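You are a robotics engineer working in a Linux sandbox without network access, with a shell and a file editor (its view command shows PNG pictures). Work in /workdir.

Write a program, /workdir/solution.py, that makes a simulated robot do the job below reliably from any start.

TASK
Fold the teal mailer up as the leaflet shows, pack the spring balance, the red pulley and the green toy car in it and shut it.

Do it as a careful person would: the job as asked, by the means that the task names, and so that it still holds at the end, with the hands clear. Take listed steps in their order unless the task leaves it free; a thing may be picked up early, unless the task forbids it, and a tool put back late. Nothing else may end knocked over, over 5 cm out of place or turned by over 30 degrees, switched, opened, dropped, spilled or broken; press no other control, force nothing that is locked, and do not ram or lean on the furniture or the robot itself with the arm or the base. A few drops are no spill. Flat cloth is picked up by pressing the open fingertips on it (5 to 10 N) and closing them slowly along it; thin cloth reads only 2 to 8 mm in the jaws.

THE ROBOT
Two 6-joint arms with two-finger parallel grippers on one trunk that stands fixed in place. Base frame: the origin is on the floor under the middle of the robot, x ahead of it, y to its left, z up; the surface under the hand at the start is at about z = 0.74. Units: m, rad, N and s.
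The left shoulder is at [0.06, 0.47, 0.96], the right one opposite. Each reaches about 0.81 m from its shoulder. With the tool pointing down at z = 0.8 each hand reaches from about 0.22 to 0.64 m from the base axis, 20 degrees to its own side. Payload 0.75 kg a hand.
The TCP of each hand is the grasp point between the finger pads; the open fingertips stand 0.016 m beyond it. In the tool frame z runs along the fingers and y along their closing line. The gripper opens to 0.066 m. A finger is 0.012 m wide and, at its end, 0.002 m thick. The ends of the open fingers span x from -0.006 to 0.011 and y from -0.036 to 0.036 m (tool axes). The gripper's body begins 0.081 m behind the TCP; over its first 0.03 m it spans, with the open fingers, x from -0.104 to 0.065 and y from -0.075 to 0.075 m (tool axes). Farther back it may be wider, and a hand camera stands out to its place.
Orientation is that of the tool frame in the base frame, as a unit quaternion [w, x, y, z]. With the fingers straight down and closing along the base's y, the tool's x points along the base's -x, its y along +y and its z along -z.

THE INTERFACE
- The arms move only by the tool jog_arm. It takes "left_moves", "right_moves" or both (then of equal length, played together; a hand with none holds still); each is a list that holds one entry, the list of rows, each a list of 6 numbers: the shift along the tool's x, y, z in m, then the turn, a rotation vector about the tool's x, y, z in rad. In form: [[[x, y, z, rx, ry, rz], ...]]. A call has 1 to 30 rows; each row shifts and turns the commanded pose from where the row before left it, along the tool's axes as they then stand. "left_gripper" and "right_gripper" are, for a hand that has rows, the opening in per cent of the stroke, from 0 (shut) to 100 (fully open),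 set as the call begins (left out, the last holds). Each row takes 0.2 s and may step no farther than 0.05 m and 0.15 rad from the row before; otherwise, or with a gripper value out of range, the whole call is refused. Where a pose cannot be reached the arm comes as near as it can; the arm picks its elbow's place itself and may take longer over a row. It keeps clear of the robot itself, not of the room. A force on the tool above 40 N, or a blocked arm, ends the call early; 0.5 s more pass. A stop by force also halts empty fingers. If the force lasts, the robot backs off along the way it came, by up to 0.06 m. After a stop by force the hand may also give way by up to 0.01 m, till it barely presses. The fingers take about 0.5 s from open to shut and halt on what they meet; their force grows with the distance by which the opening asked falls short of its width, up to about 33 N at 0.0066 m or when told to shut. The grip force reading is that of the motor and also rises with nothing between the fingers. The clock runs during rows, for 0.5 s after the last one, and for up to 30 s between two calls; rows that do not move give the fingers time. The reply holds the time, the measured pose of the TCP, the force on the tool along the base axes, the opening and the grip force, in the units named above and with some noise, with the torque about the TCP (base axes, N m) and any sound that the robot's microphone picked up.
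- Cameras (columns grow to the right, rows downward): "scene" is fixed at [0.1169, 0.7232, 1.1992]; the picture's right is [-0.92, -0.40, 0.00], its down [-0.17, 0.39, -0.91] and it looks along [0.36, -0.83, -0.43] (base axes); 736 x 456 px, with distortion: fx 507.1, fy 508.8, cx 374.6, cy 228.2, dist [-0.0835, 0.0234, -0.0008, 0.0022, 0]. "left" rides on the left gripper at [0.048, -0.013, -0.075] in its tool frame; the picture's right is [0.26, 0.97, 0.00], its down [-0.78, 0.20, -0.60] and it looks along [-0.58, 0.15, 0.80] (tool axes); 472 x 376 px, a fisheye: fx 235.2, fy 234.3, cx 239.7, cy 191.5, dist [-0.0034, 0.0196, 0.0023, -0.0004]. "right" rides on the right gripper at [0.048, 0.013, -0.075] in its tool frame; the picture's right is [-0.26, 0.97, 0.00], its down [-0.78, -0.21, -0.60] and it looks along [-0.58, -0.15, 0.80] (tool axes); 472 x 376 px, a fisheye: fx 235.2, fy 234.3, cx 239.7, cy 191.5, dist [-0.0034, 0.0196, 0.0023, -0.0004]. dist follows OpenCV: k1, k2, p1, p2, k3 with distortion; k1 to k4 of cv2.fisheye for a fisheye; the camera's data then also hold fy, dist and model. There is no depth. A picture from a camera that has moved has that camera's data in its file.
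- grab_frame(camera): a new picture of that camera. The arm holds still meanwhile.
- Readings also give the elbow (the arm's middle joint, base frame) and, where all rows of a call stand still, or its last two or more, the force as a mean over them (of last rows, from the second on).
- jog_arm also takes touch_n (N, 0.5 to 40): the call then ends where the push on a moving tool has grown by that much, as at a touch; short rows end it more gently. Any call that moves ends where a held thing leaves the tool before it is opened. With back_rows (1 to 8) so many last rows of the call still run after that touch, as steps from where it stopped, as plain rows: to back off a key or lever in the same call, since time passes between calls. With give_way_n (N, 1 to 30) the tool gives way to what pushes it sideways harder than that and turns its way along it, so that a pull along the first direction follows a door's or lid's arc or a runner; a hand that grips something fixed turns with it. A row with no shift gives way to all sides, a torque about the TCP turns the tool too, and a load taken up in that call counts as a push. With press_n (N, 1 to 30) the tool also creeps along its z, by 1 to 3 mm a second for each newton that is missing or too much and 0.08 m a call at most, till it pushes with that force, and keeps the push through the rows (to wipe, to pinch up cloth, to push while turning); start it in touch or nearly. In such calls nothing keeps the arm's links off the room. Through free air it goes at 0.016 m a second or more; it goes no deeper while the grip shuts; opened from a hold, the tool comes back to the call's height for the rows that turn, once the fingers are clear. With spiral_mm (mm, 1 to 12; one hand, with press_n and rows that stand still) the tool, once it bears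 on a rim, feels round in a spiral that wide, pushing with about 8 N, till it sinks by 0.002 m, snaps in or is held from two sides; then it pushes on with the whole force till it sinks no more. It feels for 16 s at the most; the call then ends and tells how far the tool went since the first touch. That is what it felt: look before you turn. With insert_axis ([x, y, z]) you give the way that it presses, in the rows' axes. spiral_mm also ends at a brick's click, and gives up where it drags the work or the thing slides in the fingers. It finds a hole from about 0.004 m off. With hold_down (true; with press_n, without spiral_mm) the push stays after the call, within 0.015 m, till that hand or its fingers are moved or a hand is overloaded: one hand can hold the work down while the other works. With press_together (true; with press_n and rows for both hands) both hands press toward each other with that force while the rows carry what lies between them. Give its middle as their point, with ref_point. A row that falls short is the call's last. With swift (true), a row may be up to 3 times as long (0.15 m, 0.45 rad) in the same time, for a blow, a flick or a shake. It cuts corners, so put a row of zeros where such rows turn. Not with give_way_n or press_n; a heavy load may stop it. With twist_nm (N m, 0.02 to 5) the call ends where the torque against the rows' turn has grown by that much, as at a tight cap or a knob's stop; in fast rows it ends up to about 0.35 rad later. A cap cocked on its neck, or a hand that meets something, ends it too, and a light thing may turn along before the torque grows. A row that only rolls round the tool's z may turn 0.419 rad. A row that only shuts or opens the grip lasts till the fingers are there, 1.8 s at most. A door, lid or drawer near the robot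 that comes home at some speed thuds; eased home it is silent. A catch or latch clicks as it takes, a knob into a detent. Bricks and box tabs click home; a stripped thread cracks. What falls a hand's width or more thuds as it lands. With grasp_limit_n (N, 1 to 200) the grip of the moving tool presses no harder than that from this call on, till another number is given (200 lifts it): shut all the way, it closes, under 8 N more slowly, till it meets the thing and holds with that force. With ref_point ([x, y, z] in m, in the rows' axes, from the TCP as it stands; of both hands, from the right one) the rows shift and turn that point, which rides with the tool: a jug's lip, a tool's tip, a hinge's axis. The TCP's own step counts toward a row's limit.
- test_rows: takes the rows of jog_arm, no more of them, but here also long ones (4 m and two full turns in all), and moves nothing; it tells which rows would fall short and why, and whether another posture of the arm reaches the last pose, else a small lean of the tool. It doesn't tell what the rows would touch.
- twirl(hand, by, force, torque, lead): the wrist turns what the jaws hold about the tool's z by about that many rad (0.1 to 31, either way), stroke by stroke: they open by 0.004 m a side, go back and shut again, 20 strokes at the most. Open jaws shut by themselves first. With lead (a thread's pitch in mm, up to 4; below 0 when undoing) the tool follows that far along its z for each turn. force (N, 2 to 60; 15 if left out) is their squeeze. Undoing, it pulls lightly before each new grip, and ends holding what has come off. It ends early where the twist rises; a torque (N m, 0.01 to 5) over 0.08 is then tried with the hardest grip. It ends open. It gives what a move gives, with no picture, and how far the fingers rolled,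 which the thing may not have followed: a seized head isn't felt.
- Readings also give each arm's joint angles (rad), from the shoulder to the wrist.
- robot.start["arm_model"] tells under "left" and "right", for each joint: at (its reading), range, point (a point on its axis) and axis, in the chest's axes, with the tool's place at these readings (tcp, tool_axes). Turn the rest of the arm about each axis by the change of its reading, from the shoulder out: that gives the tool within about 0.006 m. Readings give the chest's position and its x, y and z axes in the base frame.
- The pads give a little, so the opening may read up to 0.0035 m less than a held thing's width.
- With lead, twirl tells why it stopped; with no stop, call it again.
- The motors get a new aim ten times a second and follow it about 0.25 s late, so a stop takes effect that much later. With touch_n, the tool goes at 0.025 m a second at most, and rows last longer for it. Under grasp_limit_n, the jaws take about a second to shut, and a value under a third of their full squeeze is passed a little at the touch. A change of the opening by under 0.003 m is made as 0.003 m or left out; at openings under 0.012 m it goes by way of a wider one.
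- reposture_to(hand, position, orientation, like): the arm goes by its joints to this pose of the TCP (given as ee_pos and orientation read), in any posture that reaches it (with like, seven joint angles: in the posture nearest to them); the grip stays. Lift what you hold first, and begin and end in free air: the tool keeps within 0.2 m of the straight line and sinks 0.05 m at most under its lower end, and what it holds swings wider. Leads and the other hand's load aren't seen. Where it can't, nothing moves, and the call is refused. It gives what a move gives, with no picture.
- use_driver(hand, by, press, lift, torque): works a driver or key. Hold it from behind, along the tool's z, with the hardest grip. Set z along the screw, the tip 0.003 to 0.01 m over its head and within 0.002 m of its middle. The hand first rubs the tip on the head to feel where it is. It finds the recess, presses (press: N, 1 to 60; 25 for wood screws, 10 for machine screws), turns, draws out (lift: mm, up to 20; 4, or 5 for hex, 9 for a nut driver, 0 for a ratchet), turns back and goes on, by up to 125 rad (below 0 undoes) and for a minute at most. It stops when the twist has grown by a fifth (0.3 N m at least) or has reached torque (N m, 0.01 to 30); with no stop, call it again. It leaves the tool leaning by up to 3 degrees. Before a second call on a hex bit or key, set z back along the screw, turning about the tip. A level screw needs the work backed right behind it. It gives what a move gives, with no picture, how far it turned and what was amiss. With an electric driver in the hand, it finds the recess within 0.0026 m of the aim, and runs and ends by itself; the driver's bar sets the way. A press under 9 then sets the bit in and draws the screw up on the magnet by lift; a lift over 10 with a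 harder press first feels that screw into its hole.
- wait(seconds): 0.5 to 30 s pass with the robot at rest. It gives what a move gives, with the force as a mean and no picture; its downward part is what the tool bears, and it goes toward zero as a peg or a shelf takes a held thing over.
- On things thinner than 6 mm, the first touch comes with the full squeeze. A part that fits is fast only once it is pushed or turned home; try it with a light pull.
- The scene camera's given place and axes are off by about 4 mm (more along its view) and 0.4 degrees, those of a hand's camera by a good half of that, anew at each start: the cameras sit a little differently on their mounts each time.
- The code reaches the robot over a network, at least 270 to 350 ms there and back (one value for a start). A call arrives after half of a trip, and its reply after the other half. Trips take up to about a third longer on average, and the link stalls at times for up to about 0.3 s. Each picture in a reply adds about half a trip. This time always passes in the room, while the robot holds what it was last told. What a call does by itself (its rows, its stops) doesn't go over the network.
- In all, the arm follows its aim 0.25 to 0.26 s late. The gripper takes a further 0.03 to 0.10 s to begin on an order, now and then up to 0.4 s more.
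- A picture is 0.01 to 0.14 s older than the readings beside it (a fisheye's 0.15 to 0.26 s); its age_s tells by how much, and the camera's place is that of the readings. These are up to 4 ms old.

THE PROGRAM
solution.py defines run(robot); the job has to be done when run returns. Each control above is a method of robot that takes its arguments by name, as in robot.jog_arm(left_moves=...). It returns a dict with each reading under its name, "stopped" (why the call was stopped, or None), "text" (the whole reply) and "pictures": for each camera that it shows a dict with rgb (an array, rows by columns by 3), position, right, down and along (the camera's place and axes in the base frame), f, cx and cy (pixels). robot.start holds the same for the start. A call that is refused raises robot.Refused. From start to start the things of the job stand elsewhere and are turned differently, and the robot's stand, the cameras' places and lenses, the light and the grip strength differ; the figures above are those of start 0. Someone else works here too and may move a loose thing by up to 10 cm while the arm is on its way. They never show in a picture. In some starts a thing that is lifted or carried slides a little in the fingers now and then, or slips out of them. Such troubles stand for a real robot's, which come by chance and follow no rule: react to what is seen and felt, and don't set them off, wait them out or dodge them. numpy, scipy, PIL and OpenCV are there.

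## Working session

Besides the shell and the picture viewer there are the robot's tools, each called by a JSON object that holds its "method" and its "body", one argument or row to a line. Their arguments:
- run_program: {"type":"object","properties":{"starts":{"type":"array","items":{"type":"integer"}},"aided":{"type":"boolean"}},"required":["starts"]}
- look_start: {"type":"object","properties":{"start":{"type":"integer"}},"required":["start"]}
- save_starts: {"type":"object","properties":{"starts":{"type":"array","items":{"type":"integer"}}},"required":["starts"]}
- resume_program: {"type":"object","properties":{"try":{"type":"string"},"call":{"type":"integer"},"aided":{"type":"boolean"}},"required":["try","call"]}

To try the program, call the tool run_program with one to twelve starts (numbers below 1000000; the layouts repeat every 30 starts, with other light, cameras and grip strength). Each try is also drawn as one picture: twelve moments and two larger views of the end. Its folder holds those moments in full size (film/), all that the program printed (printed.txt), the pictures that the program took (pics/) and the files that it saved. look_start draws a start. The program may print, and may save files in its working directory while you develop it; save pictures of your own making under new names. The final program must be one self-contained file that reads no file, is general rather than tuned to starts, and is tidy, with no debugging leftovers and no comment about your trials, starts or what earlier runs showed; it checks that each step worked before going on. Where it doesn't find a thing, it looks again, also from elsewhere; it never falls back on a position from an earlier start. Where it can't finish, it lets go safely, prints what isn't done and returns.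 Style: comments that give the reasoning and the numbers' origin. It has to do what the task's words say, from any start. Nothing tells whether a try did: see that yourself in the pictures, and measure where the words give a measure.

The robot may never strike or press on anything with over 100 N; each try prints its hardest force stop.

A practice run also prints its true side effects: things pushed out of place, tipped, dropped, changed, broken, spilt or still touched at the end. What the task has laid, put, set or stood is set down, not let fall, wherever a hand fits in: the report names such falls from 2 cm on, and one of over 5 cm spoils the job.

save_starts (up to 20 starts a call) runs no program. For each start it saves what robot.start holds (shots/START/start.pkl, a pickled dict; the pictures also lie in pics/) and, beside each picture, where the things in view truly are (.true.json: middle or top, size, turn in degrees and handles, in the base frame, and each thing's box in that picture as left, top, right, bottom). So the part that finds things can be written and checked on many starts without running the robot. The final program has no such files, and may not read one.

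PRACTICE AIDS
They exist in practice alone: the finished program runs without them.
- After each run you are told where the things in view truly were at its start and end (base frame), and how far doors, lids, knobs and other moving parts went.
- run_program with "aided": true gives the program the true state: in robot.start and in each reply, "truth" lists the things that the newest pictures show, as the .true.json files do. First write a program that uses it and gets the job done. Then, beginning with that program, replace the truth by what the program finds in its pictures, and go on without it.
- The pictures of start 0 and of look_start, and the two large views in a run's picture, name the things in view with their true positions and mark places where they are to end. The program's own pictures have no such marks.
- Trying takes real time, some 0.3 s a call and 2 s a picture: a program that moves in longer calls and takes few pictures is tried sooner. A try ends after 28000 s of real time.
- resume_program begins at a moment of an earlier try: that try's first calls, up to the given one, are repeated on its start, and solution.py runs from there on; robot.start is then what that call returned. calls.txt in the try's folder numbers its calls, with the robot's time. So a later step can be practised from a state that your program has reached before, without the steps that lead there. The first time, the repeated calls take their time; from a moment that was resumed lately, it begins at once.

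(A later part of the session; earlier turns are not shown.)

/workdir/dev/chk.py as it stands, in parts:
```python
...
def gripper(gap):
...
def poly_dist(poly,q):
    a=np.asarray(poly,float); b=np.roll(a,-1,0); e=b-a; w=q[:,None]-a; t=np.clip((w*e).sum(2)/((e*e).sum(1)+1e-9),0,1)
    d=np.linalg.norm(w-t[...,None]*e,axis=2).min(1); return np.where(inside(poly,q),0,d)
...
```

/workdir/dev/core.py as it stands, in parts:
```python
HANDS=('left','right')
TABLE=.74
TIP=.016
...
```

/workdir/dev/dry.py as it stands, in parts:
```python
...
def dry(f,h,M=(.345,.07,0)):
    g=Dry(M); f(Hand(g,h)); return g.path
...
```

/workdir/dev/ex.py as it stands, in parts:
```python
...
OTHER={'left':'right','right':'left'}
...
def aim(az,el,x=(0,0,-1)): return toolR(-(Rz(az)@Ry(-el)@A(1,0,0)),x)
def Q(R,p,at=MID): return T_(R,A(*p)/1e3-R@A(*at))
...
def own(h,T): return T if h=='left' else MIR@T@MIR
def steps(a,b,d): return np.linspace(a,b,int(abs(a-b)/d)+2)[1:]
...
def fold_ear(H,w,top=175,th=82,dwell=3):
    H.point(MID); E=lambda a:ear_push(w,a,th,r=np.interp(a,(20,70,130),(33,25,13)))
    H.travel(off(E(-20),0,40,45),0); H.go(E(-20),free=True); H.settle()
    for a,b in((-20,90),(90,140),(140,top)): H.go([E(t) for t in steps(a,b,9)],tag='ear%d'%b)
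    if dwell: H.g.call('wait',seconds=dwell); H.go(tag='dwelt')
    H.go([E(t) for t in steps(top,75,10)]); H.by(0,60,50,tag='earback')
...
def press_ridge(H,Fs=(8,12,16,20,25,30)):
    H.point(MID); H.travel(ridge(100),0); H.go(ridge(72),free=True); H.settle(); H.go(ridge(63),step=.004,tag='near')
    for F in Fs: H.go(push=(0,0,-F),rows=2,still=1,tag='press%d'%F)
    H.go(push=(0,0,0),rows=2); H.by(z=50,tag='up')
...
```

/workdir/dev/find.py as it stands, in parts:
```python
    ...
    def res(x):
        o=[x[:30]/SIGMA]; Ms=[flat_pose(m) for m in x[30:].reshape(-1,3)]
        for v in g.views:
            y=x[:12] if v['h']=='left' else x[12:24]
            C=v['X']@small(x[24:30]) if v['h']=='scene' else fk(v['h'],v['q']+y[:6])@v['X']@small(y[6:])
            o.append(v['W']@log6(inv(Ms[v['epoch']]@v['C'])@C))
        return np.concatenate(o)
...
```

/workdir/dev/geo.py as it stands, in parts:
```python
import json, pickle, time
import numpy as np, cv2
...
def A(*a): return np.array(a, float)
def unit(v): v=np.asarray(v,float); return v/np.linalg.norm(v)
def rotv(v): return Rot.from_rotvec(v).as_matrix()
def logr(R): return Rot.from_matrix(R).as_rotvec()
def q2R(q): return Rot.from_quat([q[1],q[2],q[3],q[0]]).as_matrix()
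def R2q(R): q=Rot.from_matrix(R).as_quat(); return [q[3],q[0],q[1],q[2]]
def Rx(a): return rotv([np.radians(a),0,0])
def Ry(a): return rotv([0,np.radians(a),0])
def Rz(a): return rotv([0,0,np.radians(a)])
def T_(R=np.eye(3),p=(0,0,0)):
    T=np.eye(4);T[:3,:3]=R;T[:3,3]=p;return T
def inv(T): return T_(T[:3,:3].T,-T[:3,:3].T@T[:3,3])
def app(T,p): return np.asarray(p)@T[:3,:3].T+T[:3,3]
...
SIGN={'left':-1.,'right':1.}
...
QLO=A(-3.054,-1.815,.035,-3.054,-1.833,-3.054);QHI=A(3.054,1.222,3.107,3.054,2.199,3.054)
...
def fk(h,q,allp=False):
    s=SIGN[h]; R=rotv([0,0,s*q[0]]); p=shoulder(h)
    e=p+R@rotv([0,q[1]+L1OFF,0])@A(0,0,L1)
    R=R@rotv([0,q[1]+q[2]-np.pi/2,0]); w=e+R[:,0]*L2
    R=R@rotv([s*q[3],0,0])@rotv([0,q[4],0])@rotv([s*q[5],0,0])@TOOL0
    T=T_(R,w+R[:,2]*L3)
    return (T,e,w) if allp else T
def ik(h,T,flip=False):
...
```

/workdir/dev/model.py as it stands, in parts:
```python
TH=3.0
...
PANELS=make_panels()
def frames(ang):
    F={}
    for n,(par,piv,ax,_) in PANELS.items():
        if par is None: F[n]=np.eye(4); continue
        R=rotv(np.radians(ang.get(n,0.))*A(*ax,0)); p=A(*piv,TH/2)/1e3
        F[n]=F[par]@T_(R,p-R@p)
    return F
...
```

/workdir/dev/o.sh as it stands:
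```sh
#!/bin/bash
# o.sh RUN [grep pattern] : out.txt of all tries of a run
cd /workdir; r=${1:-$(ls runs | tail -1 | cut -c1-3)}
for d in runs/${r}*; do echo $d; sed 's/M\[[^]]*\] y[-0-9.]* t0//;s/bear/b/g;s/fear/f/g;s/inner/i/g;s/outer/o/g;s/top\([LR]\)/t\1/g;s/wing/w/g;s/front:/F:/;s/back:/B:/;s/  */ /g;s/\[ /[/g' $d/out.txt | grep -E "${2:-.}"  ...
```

View /workdir/dev/z.png

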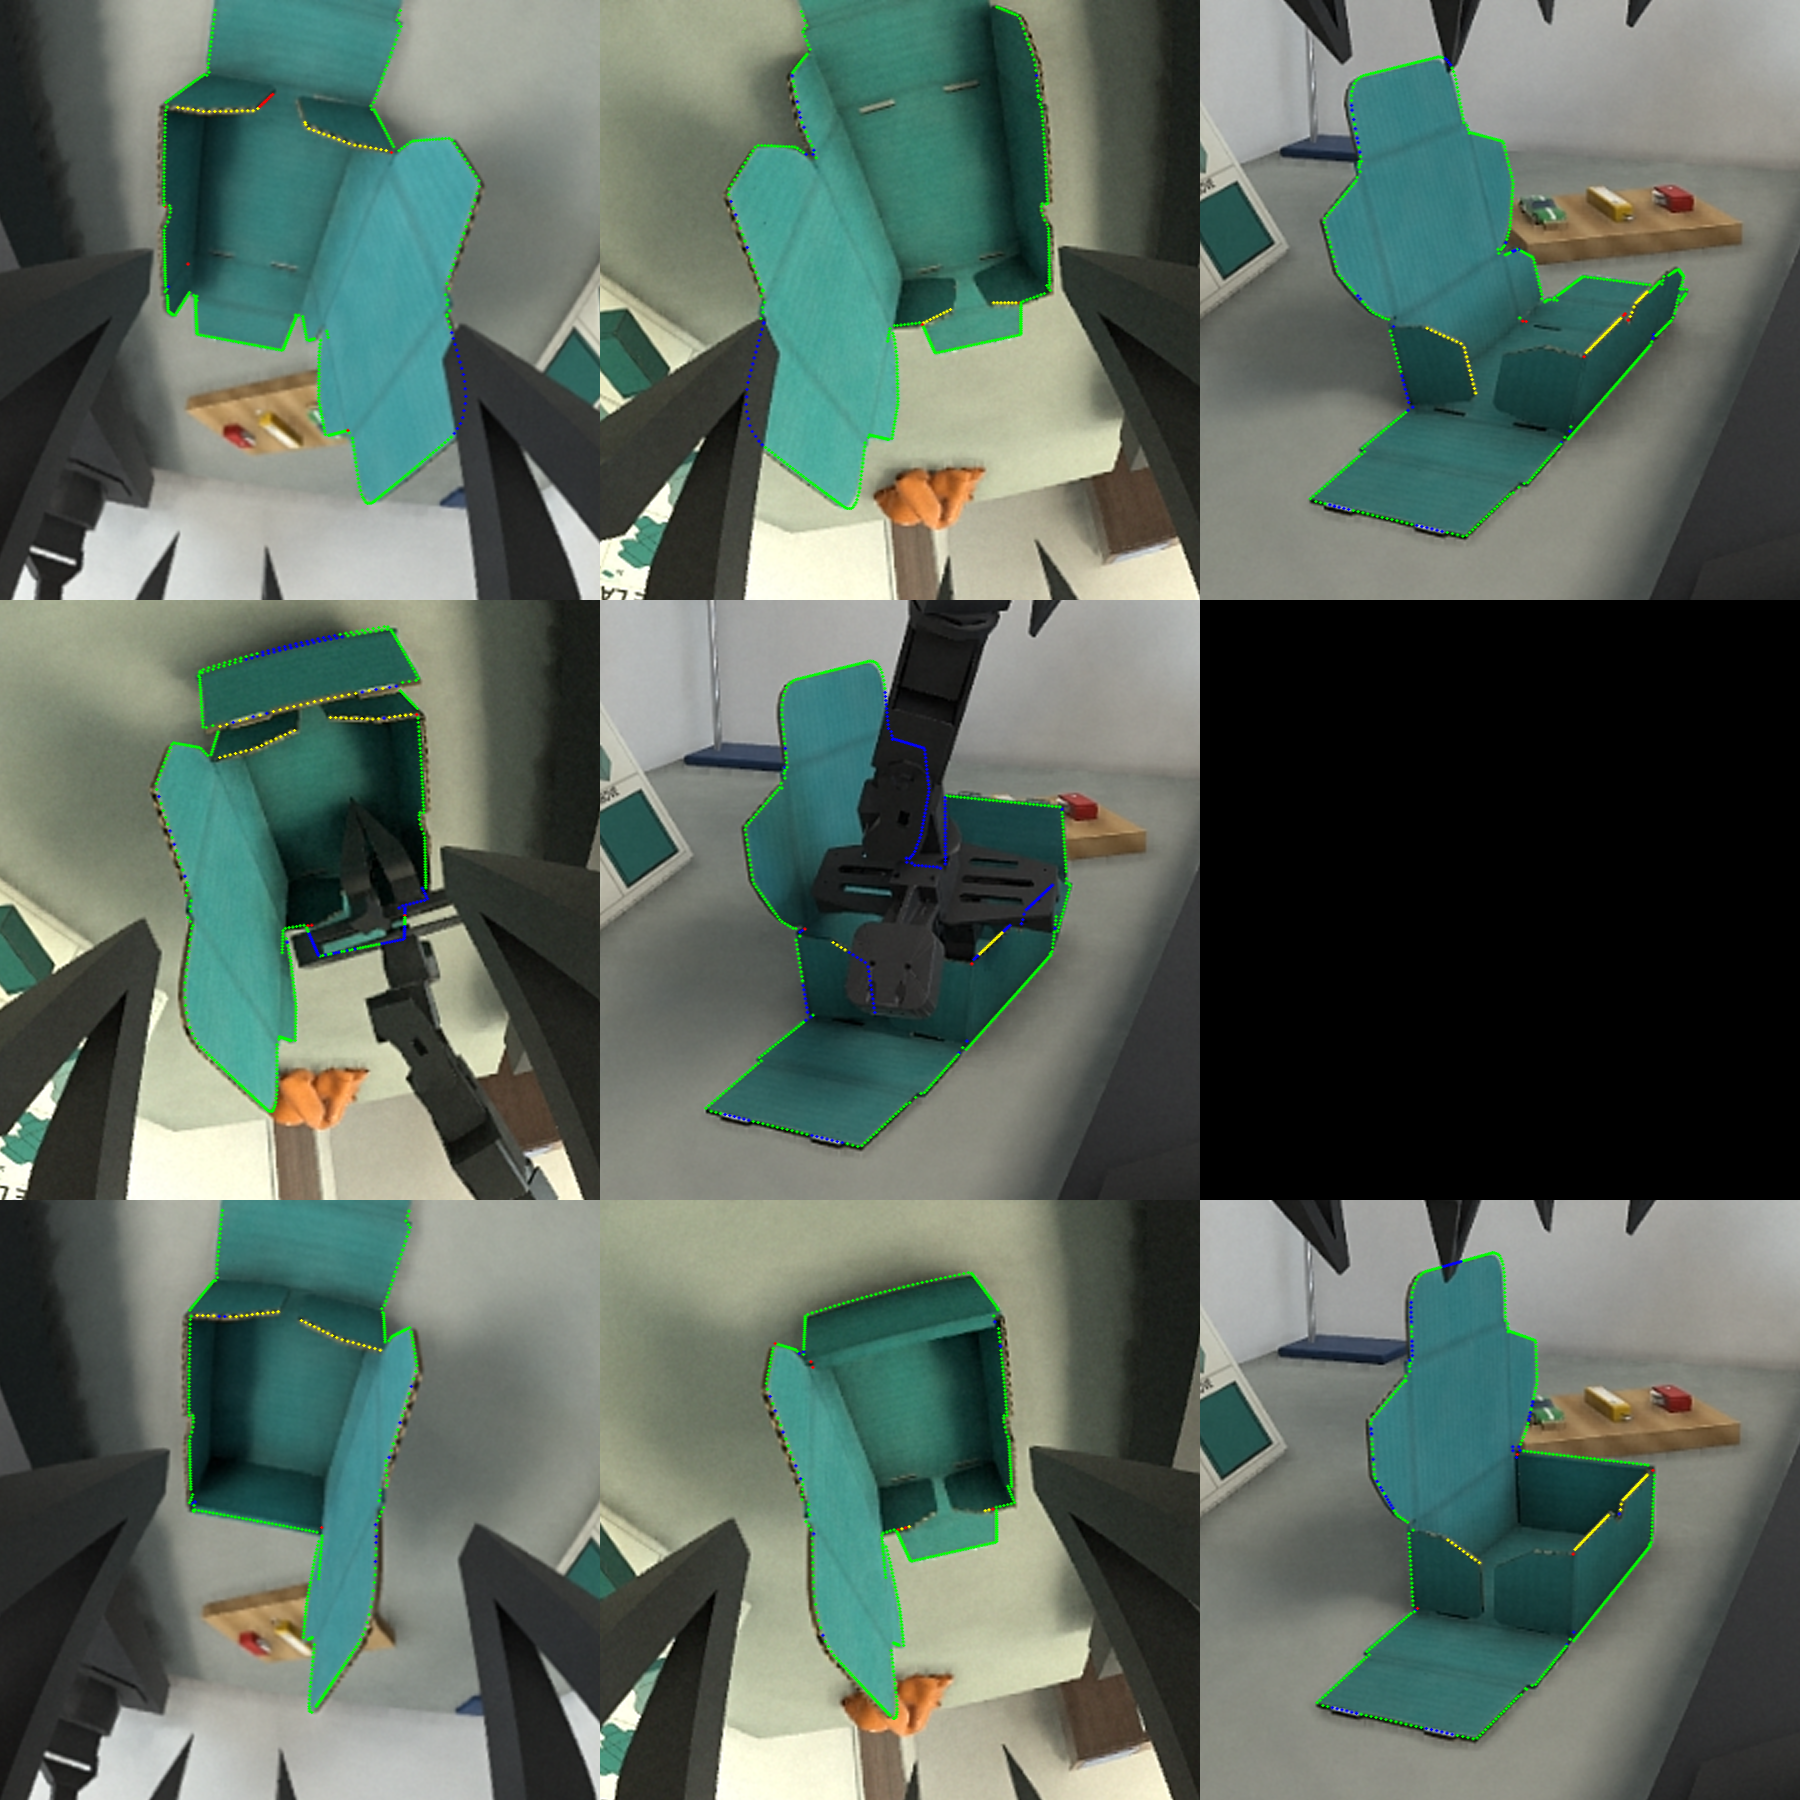

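```bash
cd /workdir; W=200 dev/o.sh 056 'press|drag|off [0-9]|work|board|D \[|!|misfit' | grep -v 'off [lr]'; W=220 dev/o.sh 056_start13 | sed -n '14,75p' | cut -c1-150
```

```text
runs/056_start13
18 pic right board 
18 board [402.9 -288.8] 220 162
18 work [345. 74.2] misfit [0.8 0.2 0.4 0.4 0.2 0.5 0.4 0.6 0.3]
19 off 72 33.7
26 press l at[2.8 181.1 8.6] e[2.8 1.1 5.6] F[-7 2 26] g0.0 r at[84.9 -104.4 7.8] e[-0.1 3.6 4.8] F[2 -2 19] g0.0 
27 drag l at[-24.7 177.6 8.9] e[5.7 7.6 5.9] F[4 4 6] g0.0 r at[191. -23.1 5.5] e[-9. -0.5 2.5] F[-5 -12 11] g0.0 
36 off 18 9.6
44 press l at[1.5 180.8 8. ] e[1.5 0.8 5. ] F[-5 4 25] g0.0 r at[1.5 -178.3 7.9] e[1.5 1.7 4.9] F[-3 -4 20] g0.0 
45 drag l at[-3.8 178.1 8.6] e[9. 6. 5.6] F[7 3 7] g0.0 r at[36.4 -175.2 8.3] e[-10.7 7.7 5.3] F[-9 -6 16] g0.0 
54 off 6 4.0
61 press l at[3. 179.4 8.1] e[3. -0.6 5.1] F[0 1 18] g0.0 r at[0.1 -178.4 8.1] e[0.1 1.6 5.1] F[-4 -6 20] g0.0 
62 drag l at[2.4 180. 8.3] e[10.3 4.3 5.3] F[5 2 8] g0.0 r at[8.5 -177. 8.2] e[-8.4 6.4 5.2] F[-10 -7 18] g0.0 
101 misfit [1. 0.2 0.5 0.5 0.3 0.7 0.4 0.6 0.4 0.4 0.4 0.1 0.4 0.4 0.1 0.3 0.3 0.1 0.5 0.8 0.6 0.6 0.7 0.3 0.8 0.4 0.6 0.2 0.4 0.3 0.2] dq [-27.5 6.1 -12.3 60.7 43. 2.9 11.2 -0.1 1.5 -21.1 -10.2 -0.5]
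101 D [0. 0. 4.6 0. -0.3 0. ]
runs/056_start18
18 pic right board 
18 board [393.9 -143.1] 220 162
18 work [345. 210.] misfit [0.5 0.3 0.7 0.3 0.3 0.3 0.5 0.4 0.7]
19 off 22 14.9
26 press l at[1.7 180.9 8.2] e[1.7 0.9 5.2] F[-5 1 26] g0.0 r at[-0.4 -174.7 10. ] e[-0.4 5.3 7. ] F[1 5 12] g0.0 
27 drag l at[-56.5 167. 8.4] e[7.7 5.7 5.4] F[6 4 8] g0.0 r at[16.3 -178.9 10.3] e[-11.9 7.8 7.3] F[-6 -5 11] g0.0 
36 off 9 4.9
44 press l at[0. 180.5 7.9] e[0. 0.5 4.9] F[-10 3 35] g0.0 r at[1.1 -176.6 9.8] e[1.1 3.4 6.8] F[1 4 10] g0.0 
45 drag l at[-14. 177.6 8.6] e[7.5 4.3 5.6] F[6 4 8] g0.0 r at[1.1 -178. 10. ] e[-8.2 7.4 7. ] F[-3 1 15] g0.0 
54 off 4 2.6
84 misfit [0.7 0.2 0.8 0.3 0.4 0.4 0.8 0.8 0.6 0.2 0.4 0.3 0.3 0.5 0.1 0.5 0.7 0.6 0.5 0.7 0.3 0.8 0.8 0.9 0.4 0.3 0.5 0.1] dq [-20.4 2.3 -6.8 38.3 6.7 -35.8 14.6 0.4 -4.5 -30. -25.3 1.6]
84 D [0. 0. 4. 3.9 0.9 0. ]
runs/056_start2
18 pic right board 
18 board [469.5 -247.3] 223 162
18 work [345. 108.6] misfit [0.4 0.2 0.5 0.3 0.4 0.1 0.6 0.3 0.4]
19 off 28 27.8
26 ! stopped in row 3 (left hand): the force on the tool passed its limit at 45 N (the readings are from after the stop); the commanded pose is now the measured one
 turn_blank(g,g.work); g.epochs.append(g.M); flat_views(g,[L,R])
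 g.move(**pose(g.M),push={h:(0,0,-F) for h in HANDS},rows=2,still=1,tag='press')
61 press l at[3. 179.4 8.1] e[3. -0.6 5.1] F[0 1 18] g0.0 r at[0.1 -178.4 8.1] e[0.1 1.6 5.1] F[-4 -6 20] g0.0 
62 drag l at[2.4 180. 8.3] e[10.3 4.3 5.3] F[5 2 8] g0.0 r at[8.5 -177. 8.2] e[-8.4 6.4 5.2] F[-10 -7 18] g0.0 
101 misfit [1. 0.2 0.5 0.5 0.3 0.7 0.4 0.6 0.4 0.4 0.4 0.1 0.4 0.4 0.1 0.3 0.3 0.1 0.5 0.8 0.6 0.6 0.7 0.3 0.8 0.4 0.6 0.2 0.4 0.3 0.2] dq [-27.5 6.1 
101 D [0. 0. 4.6 0. -0.3 0. ]
101 == state prepare
107 hold r at[-1.2 -160.7 2.1] e[-1.2 -0.7 -0.9] F[1 0 22] g0.0 
111 OBS held moved 0.3 0.0 -0.3deg 
116 touch l at[76.6 139.7 0.3] e[-1.4 -0.3 0.7] F[-1 1 7] g66.0 
117 side l at[76.3 133.6 0.2] e[-1.7 1.6 0.6] F[-3 15 7] g66.0 
118 up l at[77.6 132.4 7.2] e[-0.4 -1.2 0.6] F[7 7 -3] g66.0 bL:8
119 arc l at[77.6 122.1 32.7] e[-0.4 -2.1 3.3] F[1 6 0] g66.0 bL:40
121 off l at[79.2 148.3 26.4] e[1.2 -0.5 0.4] F[5 -2 -2] g66.0 bL:16
128 scoop l at[85.8 105. 19.2] e[-1.2 -0.8 -1. ] F[-3 2 2] g45.0 bL:16
130 deep l at[89.8 92.4 7.7] e[-0.2 -0. -0.5] F[-4 3 2] g10.2 M[.345, .076, .744] y-3.0 t1 bL:28
131 pinch l at[89.5 90.7 7.8] e[-0.5 -1.7 -0.4] F[-4 1 1] g1.8 bL:41
132 raise40 l at[78.5 92.1 31. ] e[0.1 -1.6 2.6] F[7 -3 -2] g2.1 M[.344, .077, .745] y-3.0 t2 B:33 bL:28 fR:2 oR:2
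133 raise90 l at[53.2 93.6 38.2] e[-0.8 -1.4 0.7] F[6 -1 -4] g1.8 M[.343, .077, .743] y-2.0 t1 B:88
134 raise143 l at[27.5 93. 27.6] e[-0.7 -0.8 0.5] F[2 1 5] g2.1 M[.342, .077, .744] y-2.0 t2 bL:-30 iR:3 oR:-6
136 dwelt l at[26. 93. 26.2] e[-2.2 -0.8 -0.8] F[-2 0 6] g1.8 M[.341, .077, .744] y-2.0 t1 bL:-30 bR:-8 iR:2 oR:-5
139 out l at[54.8 152.3 39.6] e[0.8 -2.7 2.1] F[4 0 -3] g53.1 bL:-6
145 OBS back moved -2.2 -0.3 1.1deg B:82
150 touch l at[-79.7 139.2 -0.2] e[-1.7 -0.8 0.2] F[-2 1 3] g66.0 
151 side l at[-80. 132.7 0.5] e[-2. 0.7 0.9] F[-5 10 2] g66.0 
152 up l at[-78.8 132.2 6.4] e[-0.8 -0.5 -0.2] F[-1 7 -3] g66.0 fL:7
153 arc l at[-77.3 115.3 32.5] e[0.7 -8.1 3.1] F[-1 1 -4] g66.0 fL:5
155 off l at[-76.7 145.4 29.3] e[1.3 -2.4 3.3] F[3 -3 -2] g66.0 fL:5
161 scoop l at[-86.5 110. 18.8] e[0.5 4.2 -1.5] F[-2 2 1] g45.0 fL:10
163 deep l at[-88.9 95.4 6.8] e[1.1 3. -1.4] F[-2 2 3] g10.2 M[.342, .076, .743] y-2.0 t1 fL:25
164 pinch l at[-88.4 92.3 9. ] e[1.6 -0.1 0.8] F[-1 1 -3] g2.7 fL:40
165 raise40 l at[-76.9 93.4 29.9] e[1.5 -0.3 1.5] F[-3 3 4] g2.4 M[.344, .076, .745] y-2.0 t2 fL:28 F:33 oR:2
166 raise90 l at[-52. 95. 39.5] e[2. 0. 2.] F[-3 2 4] g1.8 M[.344, .076, .745] y-3.0 t2 bL:-6 F:89 oR:2
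167 raise143 l at[-30.2 94.7 26.9] e[-2. 1. -0.1] F[-7 5 7] g2.1 M[.344, .076, .744] y-3.0 t2 bL:-6 fL:-29 fR:-2 F:139 iR:3 oR:-6
169 dwelt l at[-27.6 94.3 27.5] e[0.6 0.5 0.4] F[0 1 -5] g2.1 M[.345, .076, .744] y-3.0 t1 bL:-6 fL:-30 fR:-10 F:141 oR:-4
172 out l at[-53.9 152.5 41. ] e[0.1 -2.5 3.5] F[2 -1 -4] g52.8 bL:-6 fL:-6
184 OBS front moved 6.2 -0.6 -2.2deg bL:-6 fL:-6
184 == state walls
191 hold r at[-17. -13.9 1.1] e[-0. -0.9 -1.9] F[3 4 19] g0.0 B:81 bL:-6 fL:-6 F:84
196 ear90 l at[-21. 91.9 25.6] e[-0.6 -0.1 -0.5] F[-3 3 2] g0.0 B:81 bL:-6 fL:80 F:90
197 ear140 l at[-26.4 61.7 15.3] e[0.6 -0.2 -2.1] F[-3 3 2] g0.0 B:81 bL:-6 fL:132 F:79
198 ear150 l at[-32. 57.7 15.4] e[-0.5 0.4 -1.6] F[-3 2 3] g0.0 B:81 bL:-6 fL:142 F:78
200 dwelt l at[-30.7 55.7 18.8] e[0.7 -1.7 1.8] F[4 -1 -5] g0.0 B:81 bL:-6 fL:142 F:78
202 earback l at[-22. 160.9 79.8] e[1.7 -0.2 1. ] F[4 -1 -4] g0.0 B:81 bL:-6 fL:85 F:78
207 ear90 l at[23. 92.4 26.9] e[2.6 0.4 0.8] F[4 1 1] g0.0 B:88 bL:78 fL:85 F:78
208 ear140 l at[25. 61.7 16. ] e[-2. -0.2 -1.4] F[-3 3 3] g0.0 B:76 bL:132 fL:85 F:78
209 ear150 l at[30. 55.9 14.1] e[-1.4 -1.4 -2.9] F[-3 2 2] g0.0 B:76 bL:146 fL:85 F:78
211 dwelt l at[30.2 55.1 17.4] e[-1.3 -2.2 0.4] F[2 -1 -4] g0.0 B:76 bL:145 fL:85 F:78
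213 earback l at[26.2 161.9 82.9] e[2.4 0.9 4.1] F[4 -1 -4] g0.0 B:76 bL:88 fL:85 F:78
224 OBS earsL moved -0.9 -2.1 0.0deg bL:88 fL:85
230 hold l at[-17.9 12.9 1.3] e[-0.9 -0.1 -1.7] F[2 -3 15] g0.0 B:76 bL:88 fL:85 F:78
235 ear90 r at[20.2 -95.1 22.1] e[-0.2 -3.1 -4.1] F[2 0 1] g0.0 B:87 bL:88 bR:78 fL:85 F:78
236 ear140 r at[25.8 -58.6 17.3] e[-1.3 3.3 -0.1] F[-4 -4 2] g0.0 B:76 bL:88 bR:137 fL:85 F:78
237 ear150 r at[30.8 -54. 18.8] e[-0.6 3.3 1.9] F[-4 -4 3] g0.0 B:74 bL:88 bR:146 fL:85 F:78
239 dwelt r at[29. -55.4 18.9] e[-2.4 1.9 1.9] F[2 3 -4] g0.0 B:74 bL:88 bR:142 fL:85 F:78
241 earback r at[24.4 -160.5 79.8] e[0.7 0.6 1. ] F[3 3 -4] g0.0 B:74 bL:88 bR:89 fL:85 F:78
248 ear90 r at[-20.5 -91.7 23.4] e[-0.1 0.3 -2.7] F[-3 -4 3] g0.0 B:74 bL:88 bR:89 fL:85 fR:78 F:92
249 ear140 r at[-24.5 -62.3 15.5] e[2.5 -0.4 -1.9] F[-2 -4 3] g0.0 B:74 bL:88 bR:89 fL:85 fR:131 F:79
250 ear150 r at[-29.5 -56.9 17.1] e[1.9 0.4 0.1] F[-1 -4 3] g0.0 B:74 bL:88 bR:89 fL:85 fR:142 F:77
252 dwelt r at[-31.6 -58.6 15.6] e[-0.2 -1.3 -1.4] F[5 4 -4] g0.0 B:74 bL:88 bR:89 fL:85 fR:143 F:77
254 earback r at[-25.3 -159.5 79.6] e[-1.5 1.6 0.8] F[3 3 -4] g0.0 B:74 bL:88 bR:89 fL:85 fR:86 F:77
259 OBS earsR moved 1.1 3.1 -0.0deg B:74 bL:88 bR:89 fL:85 fR:86 F:77
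264 front up r at[-62.3 -61.2 46.8] e[-3.3 0.8 -1.2] F[-3 -6 2] g0.0 B:74 bL:88 bR:89 fL:85 fR:86 F:91
265 let r at[-90.8 -62.1 46.2] e[-0.8 -0.1 -1.8] F[1 7 -3] g0.0 B:74 bL:88 bR:89 fL:85 fR:86 F:84
```

```bash
cd /workdir; cp dev/ex.py dev/ex_v1.py; cp dev/job.py dev/job_v1.py
cat > dev/plan.py <<'E'
from scipy.spatial import cKDTree
def prism(a,b):
    """points on the edges between two rectangles (x0,x1,y0,y1,depth behind the fingertips), tool frame"""
    p,q=([(r[i],r[j],16-r[4]) for i,j in((0,2),(1,2),(1,3),(0,3))] for r in(a,b))
    pairs=list(zip(p,q))+[(c[i-1],c[i]) for c in(p,q) for i in range(4)]
    return np.unique(np.vstack([np.linspace(s,e,int(np.linalg.norm(A(*s)-e)/16)+2) for s,e in pairs]).round(),axis=0)/1e3
FINGER=np.vstack([prism((-3,8,0,2,0),(-24,27,5,25,60)),prism((-24,27,5,25,60),(-20,20,6,26,92))])
BODY=np.vstack([prism((-22,22,-76,76,92),(-22,22,-76,76,122)),prism((22,65,-25,25,91),(22,65,-25,25,111)),prism((-102,-60,-22,22,112),(-114,-40,-22,22,160)),prism((-36,30,-22,22,122),(-35,35,-35,35,235))])
LOAD=prism((-65,65,-15,15,-8),(-65,65,-15,15,16))
BOUNDS={n:(A(*np.min(p[3],0),0)/1e3,A(*np.max(p[3],0),TH)/1e3) for n,p in PANELS.items()}
def shell(h,q,gap,loaded=False):
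    T,elbow,wrist=fk(h,q,True); f=FINGER+(0,gap/2,0); fore=np.linspace(wrist,elbow,8)
    return np.vstack([app(T,np.vstack([f,f*(1,-1,1),BODY]+[LOAD]*loaded))]+[fore+d for d in np.r_[np.eye(3),-np.eye(3)]*.035])
def outside(P,lo,hi): return np.linalg.norm(np.maximum(np.maximum(lo-P,P-hi),0),axis=-1)
def obstacles(g,h):
    """boxes (frame, low corner, high corner) and the other arm"""
    I=np.eye(4); boxes=[(I,A(-9,-9,-9),A(9,9,TABLE)),(I,A(-9,-9,0),A(.175,9,.835)),(I,A(.61,-.1,0),A(9,9,.98))]
    boxes+=[(inv(g.M@F),*BOUNDS[n]) for n,F in frames(g.ang).items()]
    if g.board is not None: boxes.append((inv(g.board),A(-.11,-.08,-.03),A(.11,.08,.03)))
    o=g.arm[OTHER[h]]; return boxes,cKDTree(shell(o.h,ik(o.h,o.goal),o.gap))
def clearance(room,P):
    boxes,other=room; d=other.query(P,distance_upper_bound=.06)[0]-.02
    for T,lo,hi in boxes: d=np.minimum(d,outside(app(T,P),lo,hi))
    return d.min(-1)
MARGIN=.022
def route(g,h,T,gap,loaded=False):
    """joint-space way to T, bent through up to two via poses where the straight one passes too near something"""
    a=g.arm[h]; room=obstacles(g,h); ends=[a.goal,T]; q0,q1=(ik(h,E) for E in ends)
    if q1 is None: raise Setback('out of reach')
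    def way(via):
        qs=[q0]+[q for q in via if q is not None]+[q1]
        return np.array([p+(q-p)*t for p,q in zip(qs,qs[1:]) for t in steps(0,1,1/(max(abs((q-p)*(4,4,3,1.5,2,1)))/.1+1e-6))])
    def cost(via):
        qs=way(via); d=clearance(room,np.array([shell(h,q,gap,loaded) for q in qs]))
        return (np.maximum(1-d/MARGIN,0)**3).sum()+.015*len(qs),d
    via=[None,None]; best,d=cost(via); least=min(MARGIN,d[-1],clearance(room,shell(h,q0,gap,loaded)))-.003
    for i in(1,0,1):
        if d.min()>least: break
        for du,dv,dz in itertools.product((0,-.04),(0,.06,.13,.2),(0,.05,.12)):
            q=ik(h,T_(p=g.M[:3,:3]@A(du,-SIGN[h]*dv,dz))@ends[i])
            if q is None or(q<QLO+.05).any() or(q>QHI-.05).any() or q[2]<.35: continue
            trial=[q if j==i else v for j,v in enumerate(via)]; c,e=cost(trial)
            if c<best: via,best,d=trial,c,e
    if d.min()<least-.002: g.say('tight route',h,round(d.min()*1e3),round(least*1e3))
    return [fk(h,q) for q in way(via)]
E
python3 - <<'E'
import re
s=open('/workdir/dev/geo.py').read()
s=s.replace("import json, pickle, time","import json, pickle, time, itertools")
s=s.replace("def rotv(v): return Rot.from_rotvec(v).as_matrix()","""def rotv(v):
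    x,y,z=v; t=math.sqrt(x*x+y*y+z*z)
    if t<1e-12: return np.eye(3)
    x,y,z=x/t,y/t,z/t; s,c=math.sin(t),math.cos(t); k=1-c
    return np.array([[c+x*x*k,x*y*k-z*s,x*z*k+y*s],[x*y*k+z*s,c+y*y*k,y*z*k-x*s],[x*z*k-y*s,y*z*k+x*s,c+z*z*k]])""").replace("itertools","itertools, math")
open('/workdir/dev/geo.py','w').write(s)
E
cat > dev/t1.py <<'E'
exec(open('/workdir/dev/dry.py').read())
G=gripper(0); P=np.vstack([v for k,v in G.items() if k[:3]!='tip'])
ang=dict(front=88,back=88,fearL=90,bearL=90,fearR=88,bearR=88,outerL=90,topL=90,innerL=90)
F=frames(ang)
def cl(T):
    W=app(T,P); best=(99,'')
    for n in PANELS:
        if n=='base': continue
        q=app(inv(F[n]),W)*1e3; dz=np.maximum(abs(q[:,2]-1.5)-1.5,0); k=dz<20
        if k.any(): best=min(best,(np.hypot(poly_dist(PANELS[n][3],q[k,:2]),dz[k]).min(),n))
    return best
out=[]
for az in(100,110,120,130):
  for el in(60,66,72):
    for roll in(-30,-15,0,15,30):
      for u in(-17,-10,-3,4):
        R=aim(az,el,(0,0,1))@Rz(roll); c=min(cl(Q(R,(u,13,z),A(-.004,0,TIP))) for z in(3,25))
        out.append((round(c[0],1),c[1],az,el,roll,u))
for o in sorted(out)[::-1][:14]: print(o)
E
python3 dev/t1.py
```

```text
(np.float64(8.6), 'lid', 130, 66, -15, 4)
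(np.float64(8.0), 'front', 130, 72, -15, -3)
(np.float64(7.4), 'lid', 120, 66, -30, -3)
(np.float64(7.0), 'front', 130, 66, -30, -3)
(np.float64(6.1), 'wingL', 110, 72, -30, -10)
(np.float64(6.1), 'front', 120, 60, 30, -3)
(np.float64(5.8), 'front', 130, 60, 30, 4)
(np.float64(5.4), 'wingL', 120, 66, -15, -3)
(np.float64(5.3), 'lid', 130, 72, -30, -3)
(np.float64(5.2), 'lid', 130, 66, -30, 4)
(np.float64(5.1), 'front', 120, 72, -30, -10)
(np.float64(4.9), 'front', 130, 72, -30, -10)
(np.float64(4.7), 'front', 110, 60, 15, -10)
(np.float64(4.6), 'lid', 120, 72, 30, -10)
```

```bash
cd /workdir; cat > dev/t1.py <<'E'
exec(open('/workdir/dev/dry.py').read())
G=gripper(0); P=np.vstack([v for k,v in G.items() if k[:3]!='tip'])
paths={}
for nm,f in (('raise',raise_side2),('roll',roll_side2),('ridge',lambda H:press_ridge(H,(10,))),('earF',lambda H:fold_ear(H,-1,150,84,20)),('earB',lambda H:fold_ear(H,1,150,84,20)),('upr',right_walls)):
    p=dry(f,'right'); paths[nm]=cKDTree(np.vstack([app(T,np.vstack(list(gripper(gap).values())))[::3] for h,T,gap,tag in p]))
def cl(T,ang):
    F=frames(ang); W=app(T,P); best=(30,'')
    for n in PANELS:
        if n=='base': continue
        q=app(inv(F[n]),W)*1e3; dz=np.maximum(abs(q[:,2]-1.5)-1.5,0); k=dz<20
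        if k.any(): best=min(best,(round(float(np.hypot(poly_dist(PANELS[n][3],q[k,:2]),dz[k]).min()),1),n))
    return best
A1=dict(front=88,back=88,fearL=90,bearL=90,fearR=88,bearR=88,outerL=90,topL=90,innerL=90); A0=dict(front=84,back=82,fearL=-6,bearL=-6); A2=dict(A0,fearL=85,bearL=85)
for az,el,roll,u,v in((100,60,0,-17,13),(130,66,-15,4,13),(130,66,-15,4,22),(120,66,-30,-3,13),(120,66,-30,-3,22),(125,62,-20,2,13),(120,60,30,-3,13),(130,66,-15,4,58)):
    T=Q(aim(az,el,(0,0,1))@Rz(roll),(u,v,3),A(-.004,0,TIP)); W=app(T,P)
    print(az,el,roll,u,v,[cl(T,a) for a in(A1,A0,A2)],{k:round(t.query(W)[0].min()*1e3) for k,t in paths.items()})
    print('    ',[np.round(ik(h,T_(p=(.345,y,.74))@own(h,T)),2)[2:].tolist() for h in HANDS for y in(.07,.21) if ik(h,T_(p=(.345,y,.74))@own(h,T)) is not None])
E
python3 dev/t1.py
```

```text
100 60 0 -17 13 [(2.0, 'lid'), (6.3, 'front'), (6.3, 'front')] {'raise': 15, 'roll': 1, 'ridge': 36, 'earF': 60, 'earB': 71, 'upr': 37}
     [[1.99, 1.12, 0.29, 1.56], [2.34, 1.5, 0.39, 0.84], [1.44, 0.44, 0.43, 2.43]]
130 66 -15 4 13 [(8.6, 'lid'), (13.7, 'front'), (13.7, 'front')] {'raise': 8, 'roll': 0, 'ridge': 2, 'earF': 56, 'earB': 61, 'upr': 25}
     [[1.9, -0.11, 0.25, -2.71], [2.31, 1.29, 0.09, 1.92], [1.28, -0.17, 0.58, -2.53]]
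130 66 -15 4 22 [(3.5, 'innerL'), (13.7, 'front'), (13.7, 'front')] {'raise': 13, 'roll': 1, 'ridge': 6, 'earF': 64, 'earB': 69, 'upr': 28}
     [[1.93, -0.09, 0.23, -2.74], [2.33, 1.41, 0.1, 1.77], [1.33, -0.17, 0.56, -2.54]]
120 66 -30 -3 13 [(7.4, 'lid'), (12.3, 'front'), (12.3, 'front')] {'raise': 6, 'roll': 1, 'ridge': 7, 'earF': 61, 'earB': 64, 'upr': 22}
     [[1.92, 0.23, 0.24, -2.96], [2.31, 1.29, 0.18, 1.98], [1.32, -0.03, 0.55, -2.56]]
120 66 -30 -3 22 [(1.2, 'innerL'), (12.3, 'front'), (10.1, 'fearL')] {'raise': 10, 'roll': 0, 'ridge': 16, 'earF': 68, 'earB': 72, 'upr': 24}
     [[1.95, 0.27, 0.23, -3.01], [2.33, 1.35, 0.18, 1.91], [1.37, -0.02, 0.53, -2.58]]
125 62 -20 2 13 [(6.8, 'front'), (10.7, 'front'), (10.7, 'front')] {'raise': 15, 'roll': 0, 'ridge': 13, 'earF': 66, 'earB': 63, 'upr': 26}
     [[1.96, 0.14, 0.12, -2.97], [2.36, 2.03, 0.17, 1.16], [1.38, -0.14, 0.44, -2.55]]
120 60 30 -3 13 [(6.1, 'front'), (5.4, 'front'), (5.4, 'front')] {'raise': 9, 'roll': 0, 'ridge': 31, 'earF': 62, 'earB': 65, 'upr': 39}
     [[2.0, 0.82, 0.09, 1.68], [2.39, 2.09, 0.25, 0.13], [1.43, -0.06, 0.37, 2.71]]
130 66 -15 4 58 [(0.0, 'bearL'), (13.7, 'front'), (0.0, 'fearL')] {'raise': 36, 'roll': 16, 'ridge': 34, 'earF': 96, 'earB': 104, 'upr': 49}
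     [[2.05, 0.02, 0.16, -2.9], [2.4, 1.68, 0.14, 1.4], [1.51, -0.17, 0.46, -2.56], [0.32, -0.14, 1.08, -2.54]]
```

```bash
cd /workdir; cat > dev/t1.py <<'E'
exec(open('/workdir/dev/dry.py').read())
G=gripper(0)
p=dry(roll_side2,'right')
for az,el,u,v in((100,60,-17,13),(100,60,-17,17),(100,57,-17,13),(100,64,-17,22)):
  T=Q(aim(az,el,(0,0,1)),(u,v,3),A(-.004,0,TIP)); trees={k:cKDTree(app(T,x)) for k,x in G.items()}; res={}
  for h,Tw,gap,tag in p:
    for k,x in gripper(gap).items():
        if k[:3]=='tip': continue
        W=app(Tw,x[::2])
        for k2,t in trees.items():
            d=t.query(W,distance_upper_bound=.02)[0].min()*1e3
            if d<res.get(tag,(14,))[0]: res[tag]=(round(d),k,k2)
  print(az,el,u,v,res)
E
python3 dev/t1.py; grep -l "approached as far\|keeps clear\|itself" runs/0[45]*/out.txt
```

```text
100 60 -17 13 {'roll': (1, 'rail', 'fish'), 'level': (1, 'rail', 'fish'), 'home': (4, 'rail', 'fish'), '_': (4, 'rail', 'fish'), 'light': (7, 'rail', 'fish'), 'drag': (4, 'rail', 'fish'), 'away': (9, 'rail', 'fish')}
100 60 -17 17 {'roll': (4, 'rail', 'fish'), 'level': (2, 'rail', 'fish'), 'home': (7, 'rail', 'fish'), '_': (7, 'rail', 'fish'), 'light': (10, 'rail', 'fish'), 'drag': (8, 'rail', 'fish'), 'away': (13, 'rail', 'fish')}
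100 57 -17 13 {'roll': (6, 'rail', 'fish'), 'level': (4, 'rail', 'fish'), 'home': (9, 'rail', 'fish'), '_': (9, 'rail', 'fish'), 'light': (11, 'rail', 'fish'), 'drag': (10, 'rail', 'fish')}
100 64 -17 22 {'roll': (2, 'rail', 'fish'), 'level': (1, 'rail', 'fish'), 'home': (5, 'rail', 'fish'), '_': (5, 'rail', 'fish'), 'light': (9, 'rail', 'fish'), 'drag': (5, 'rail', 'fish'), 'away': (11, 'rail', 'fish')}
runs/046_start23/out.txt
```

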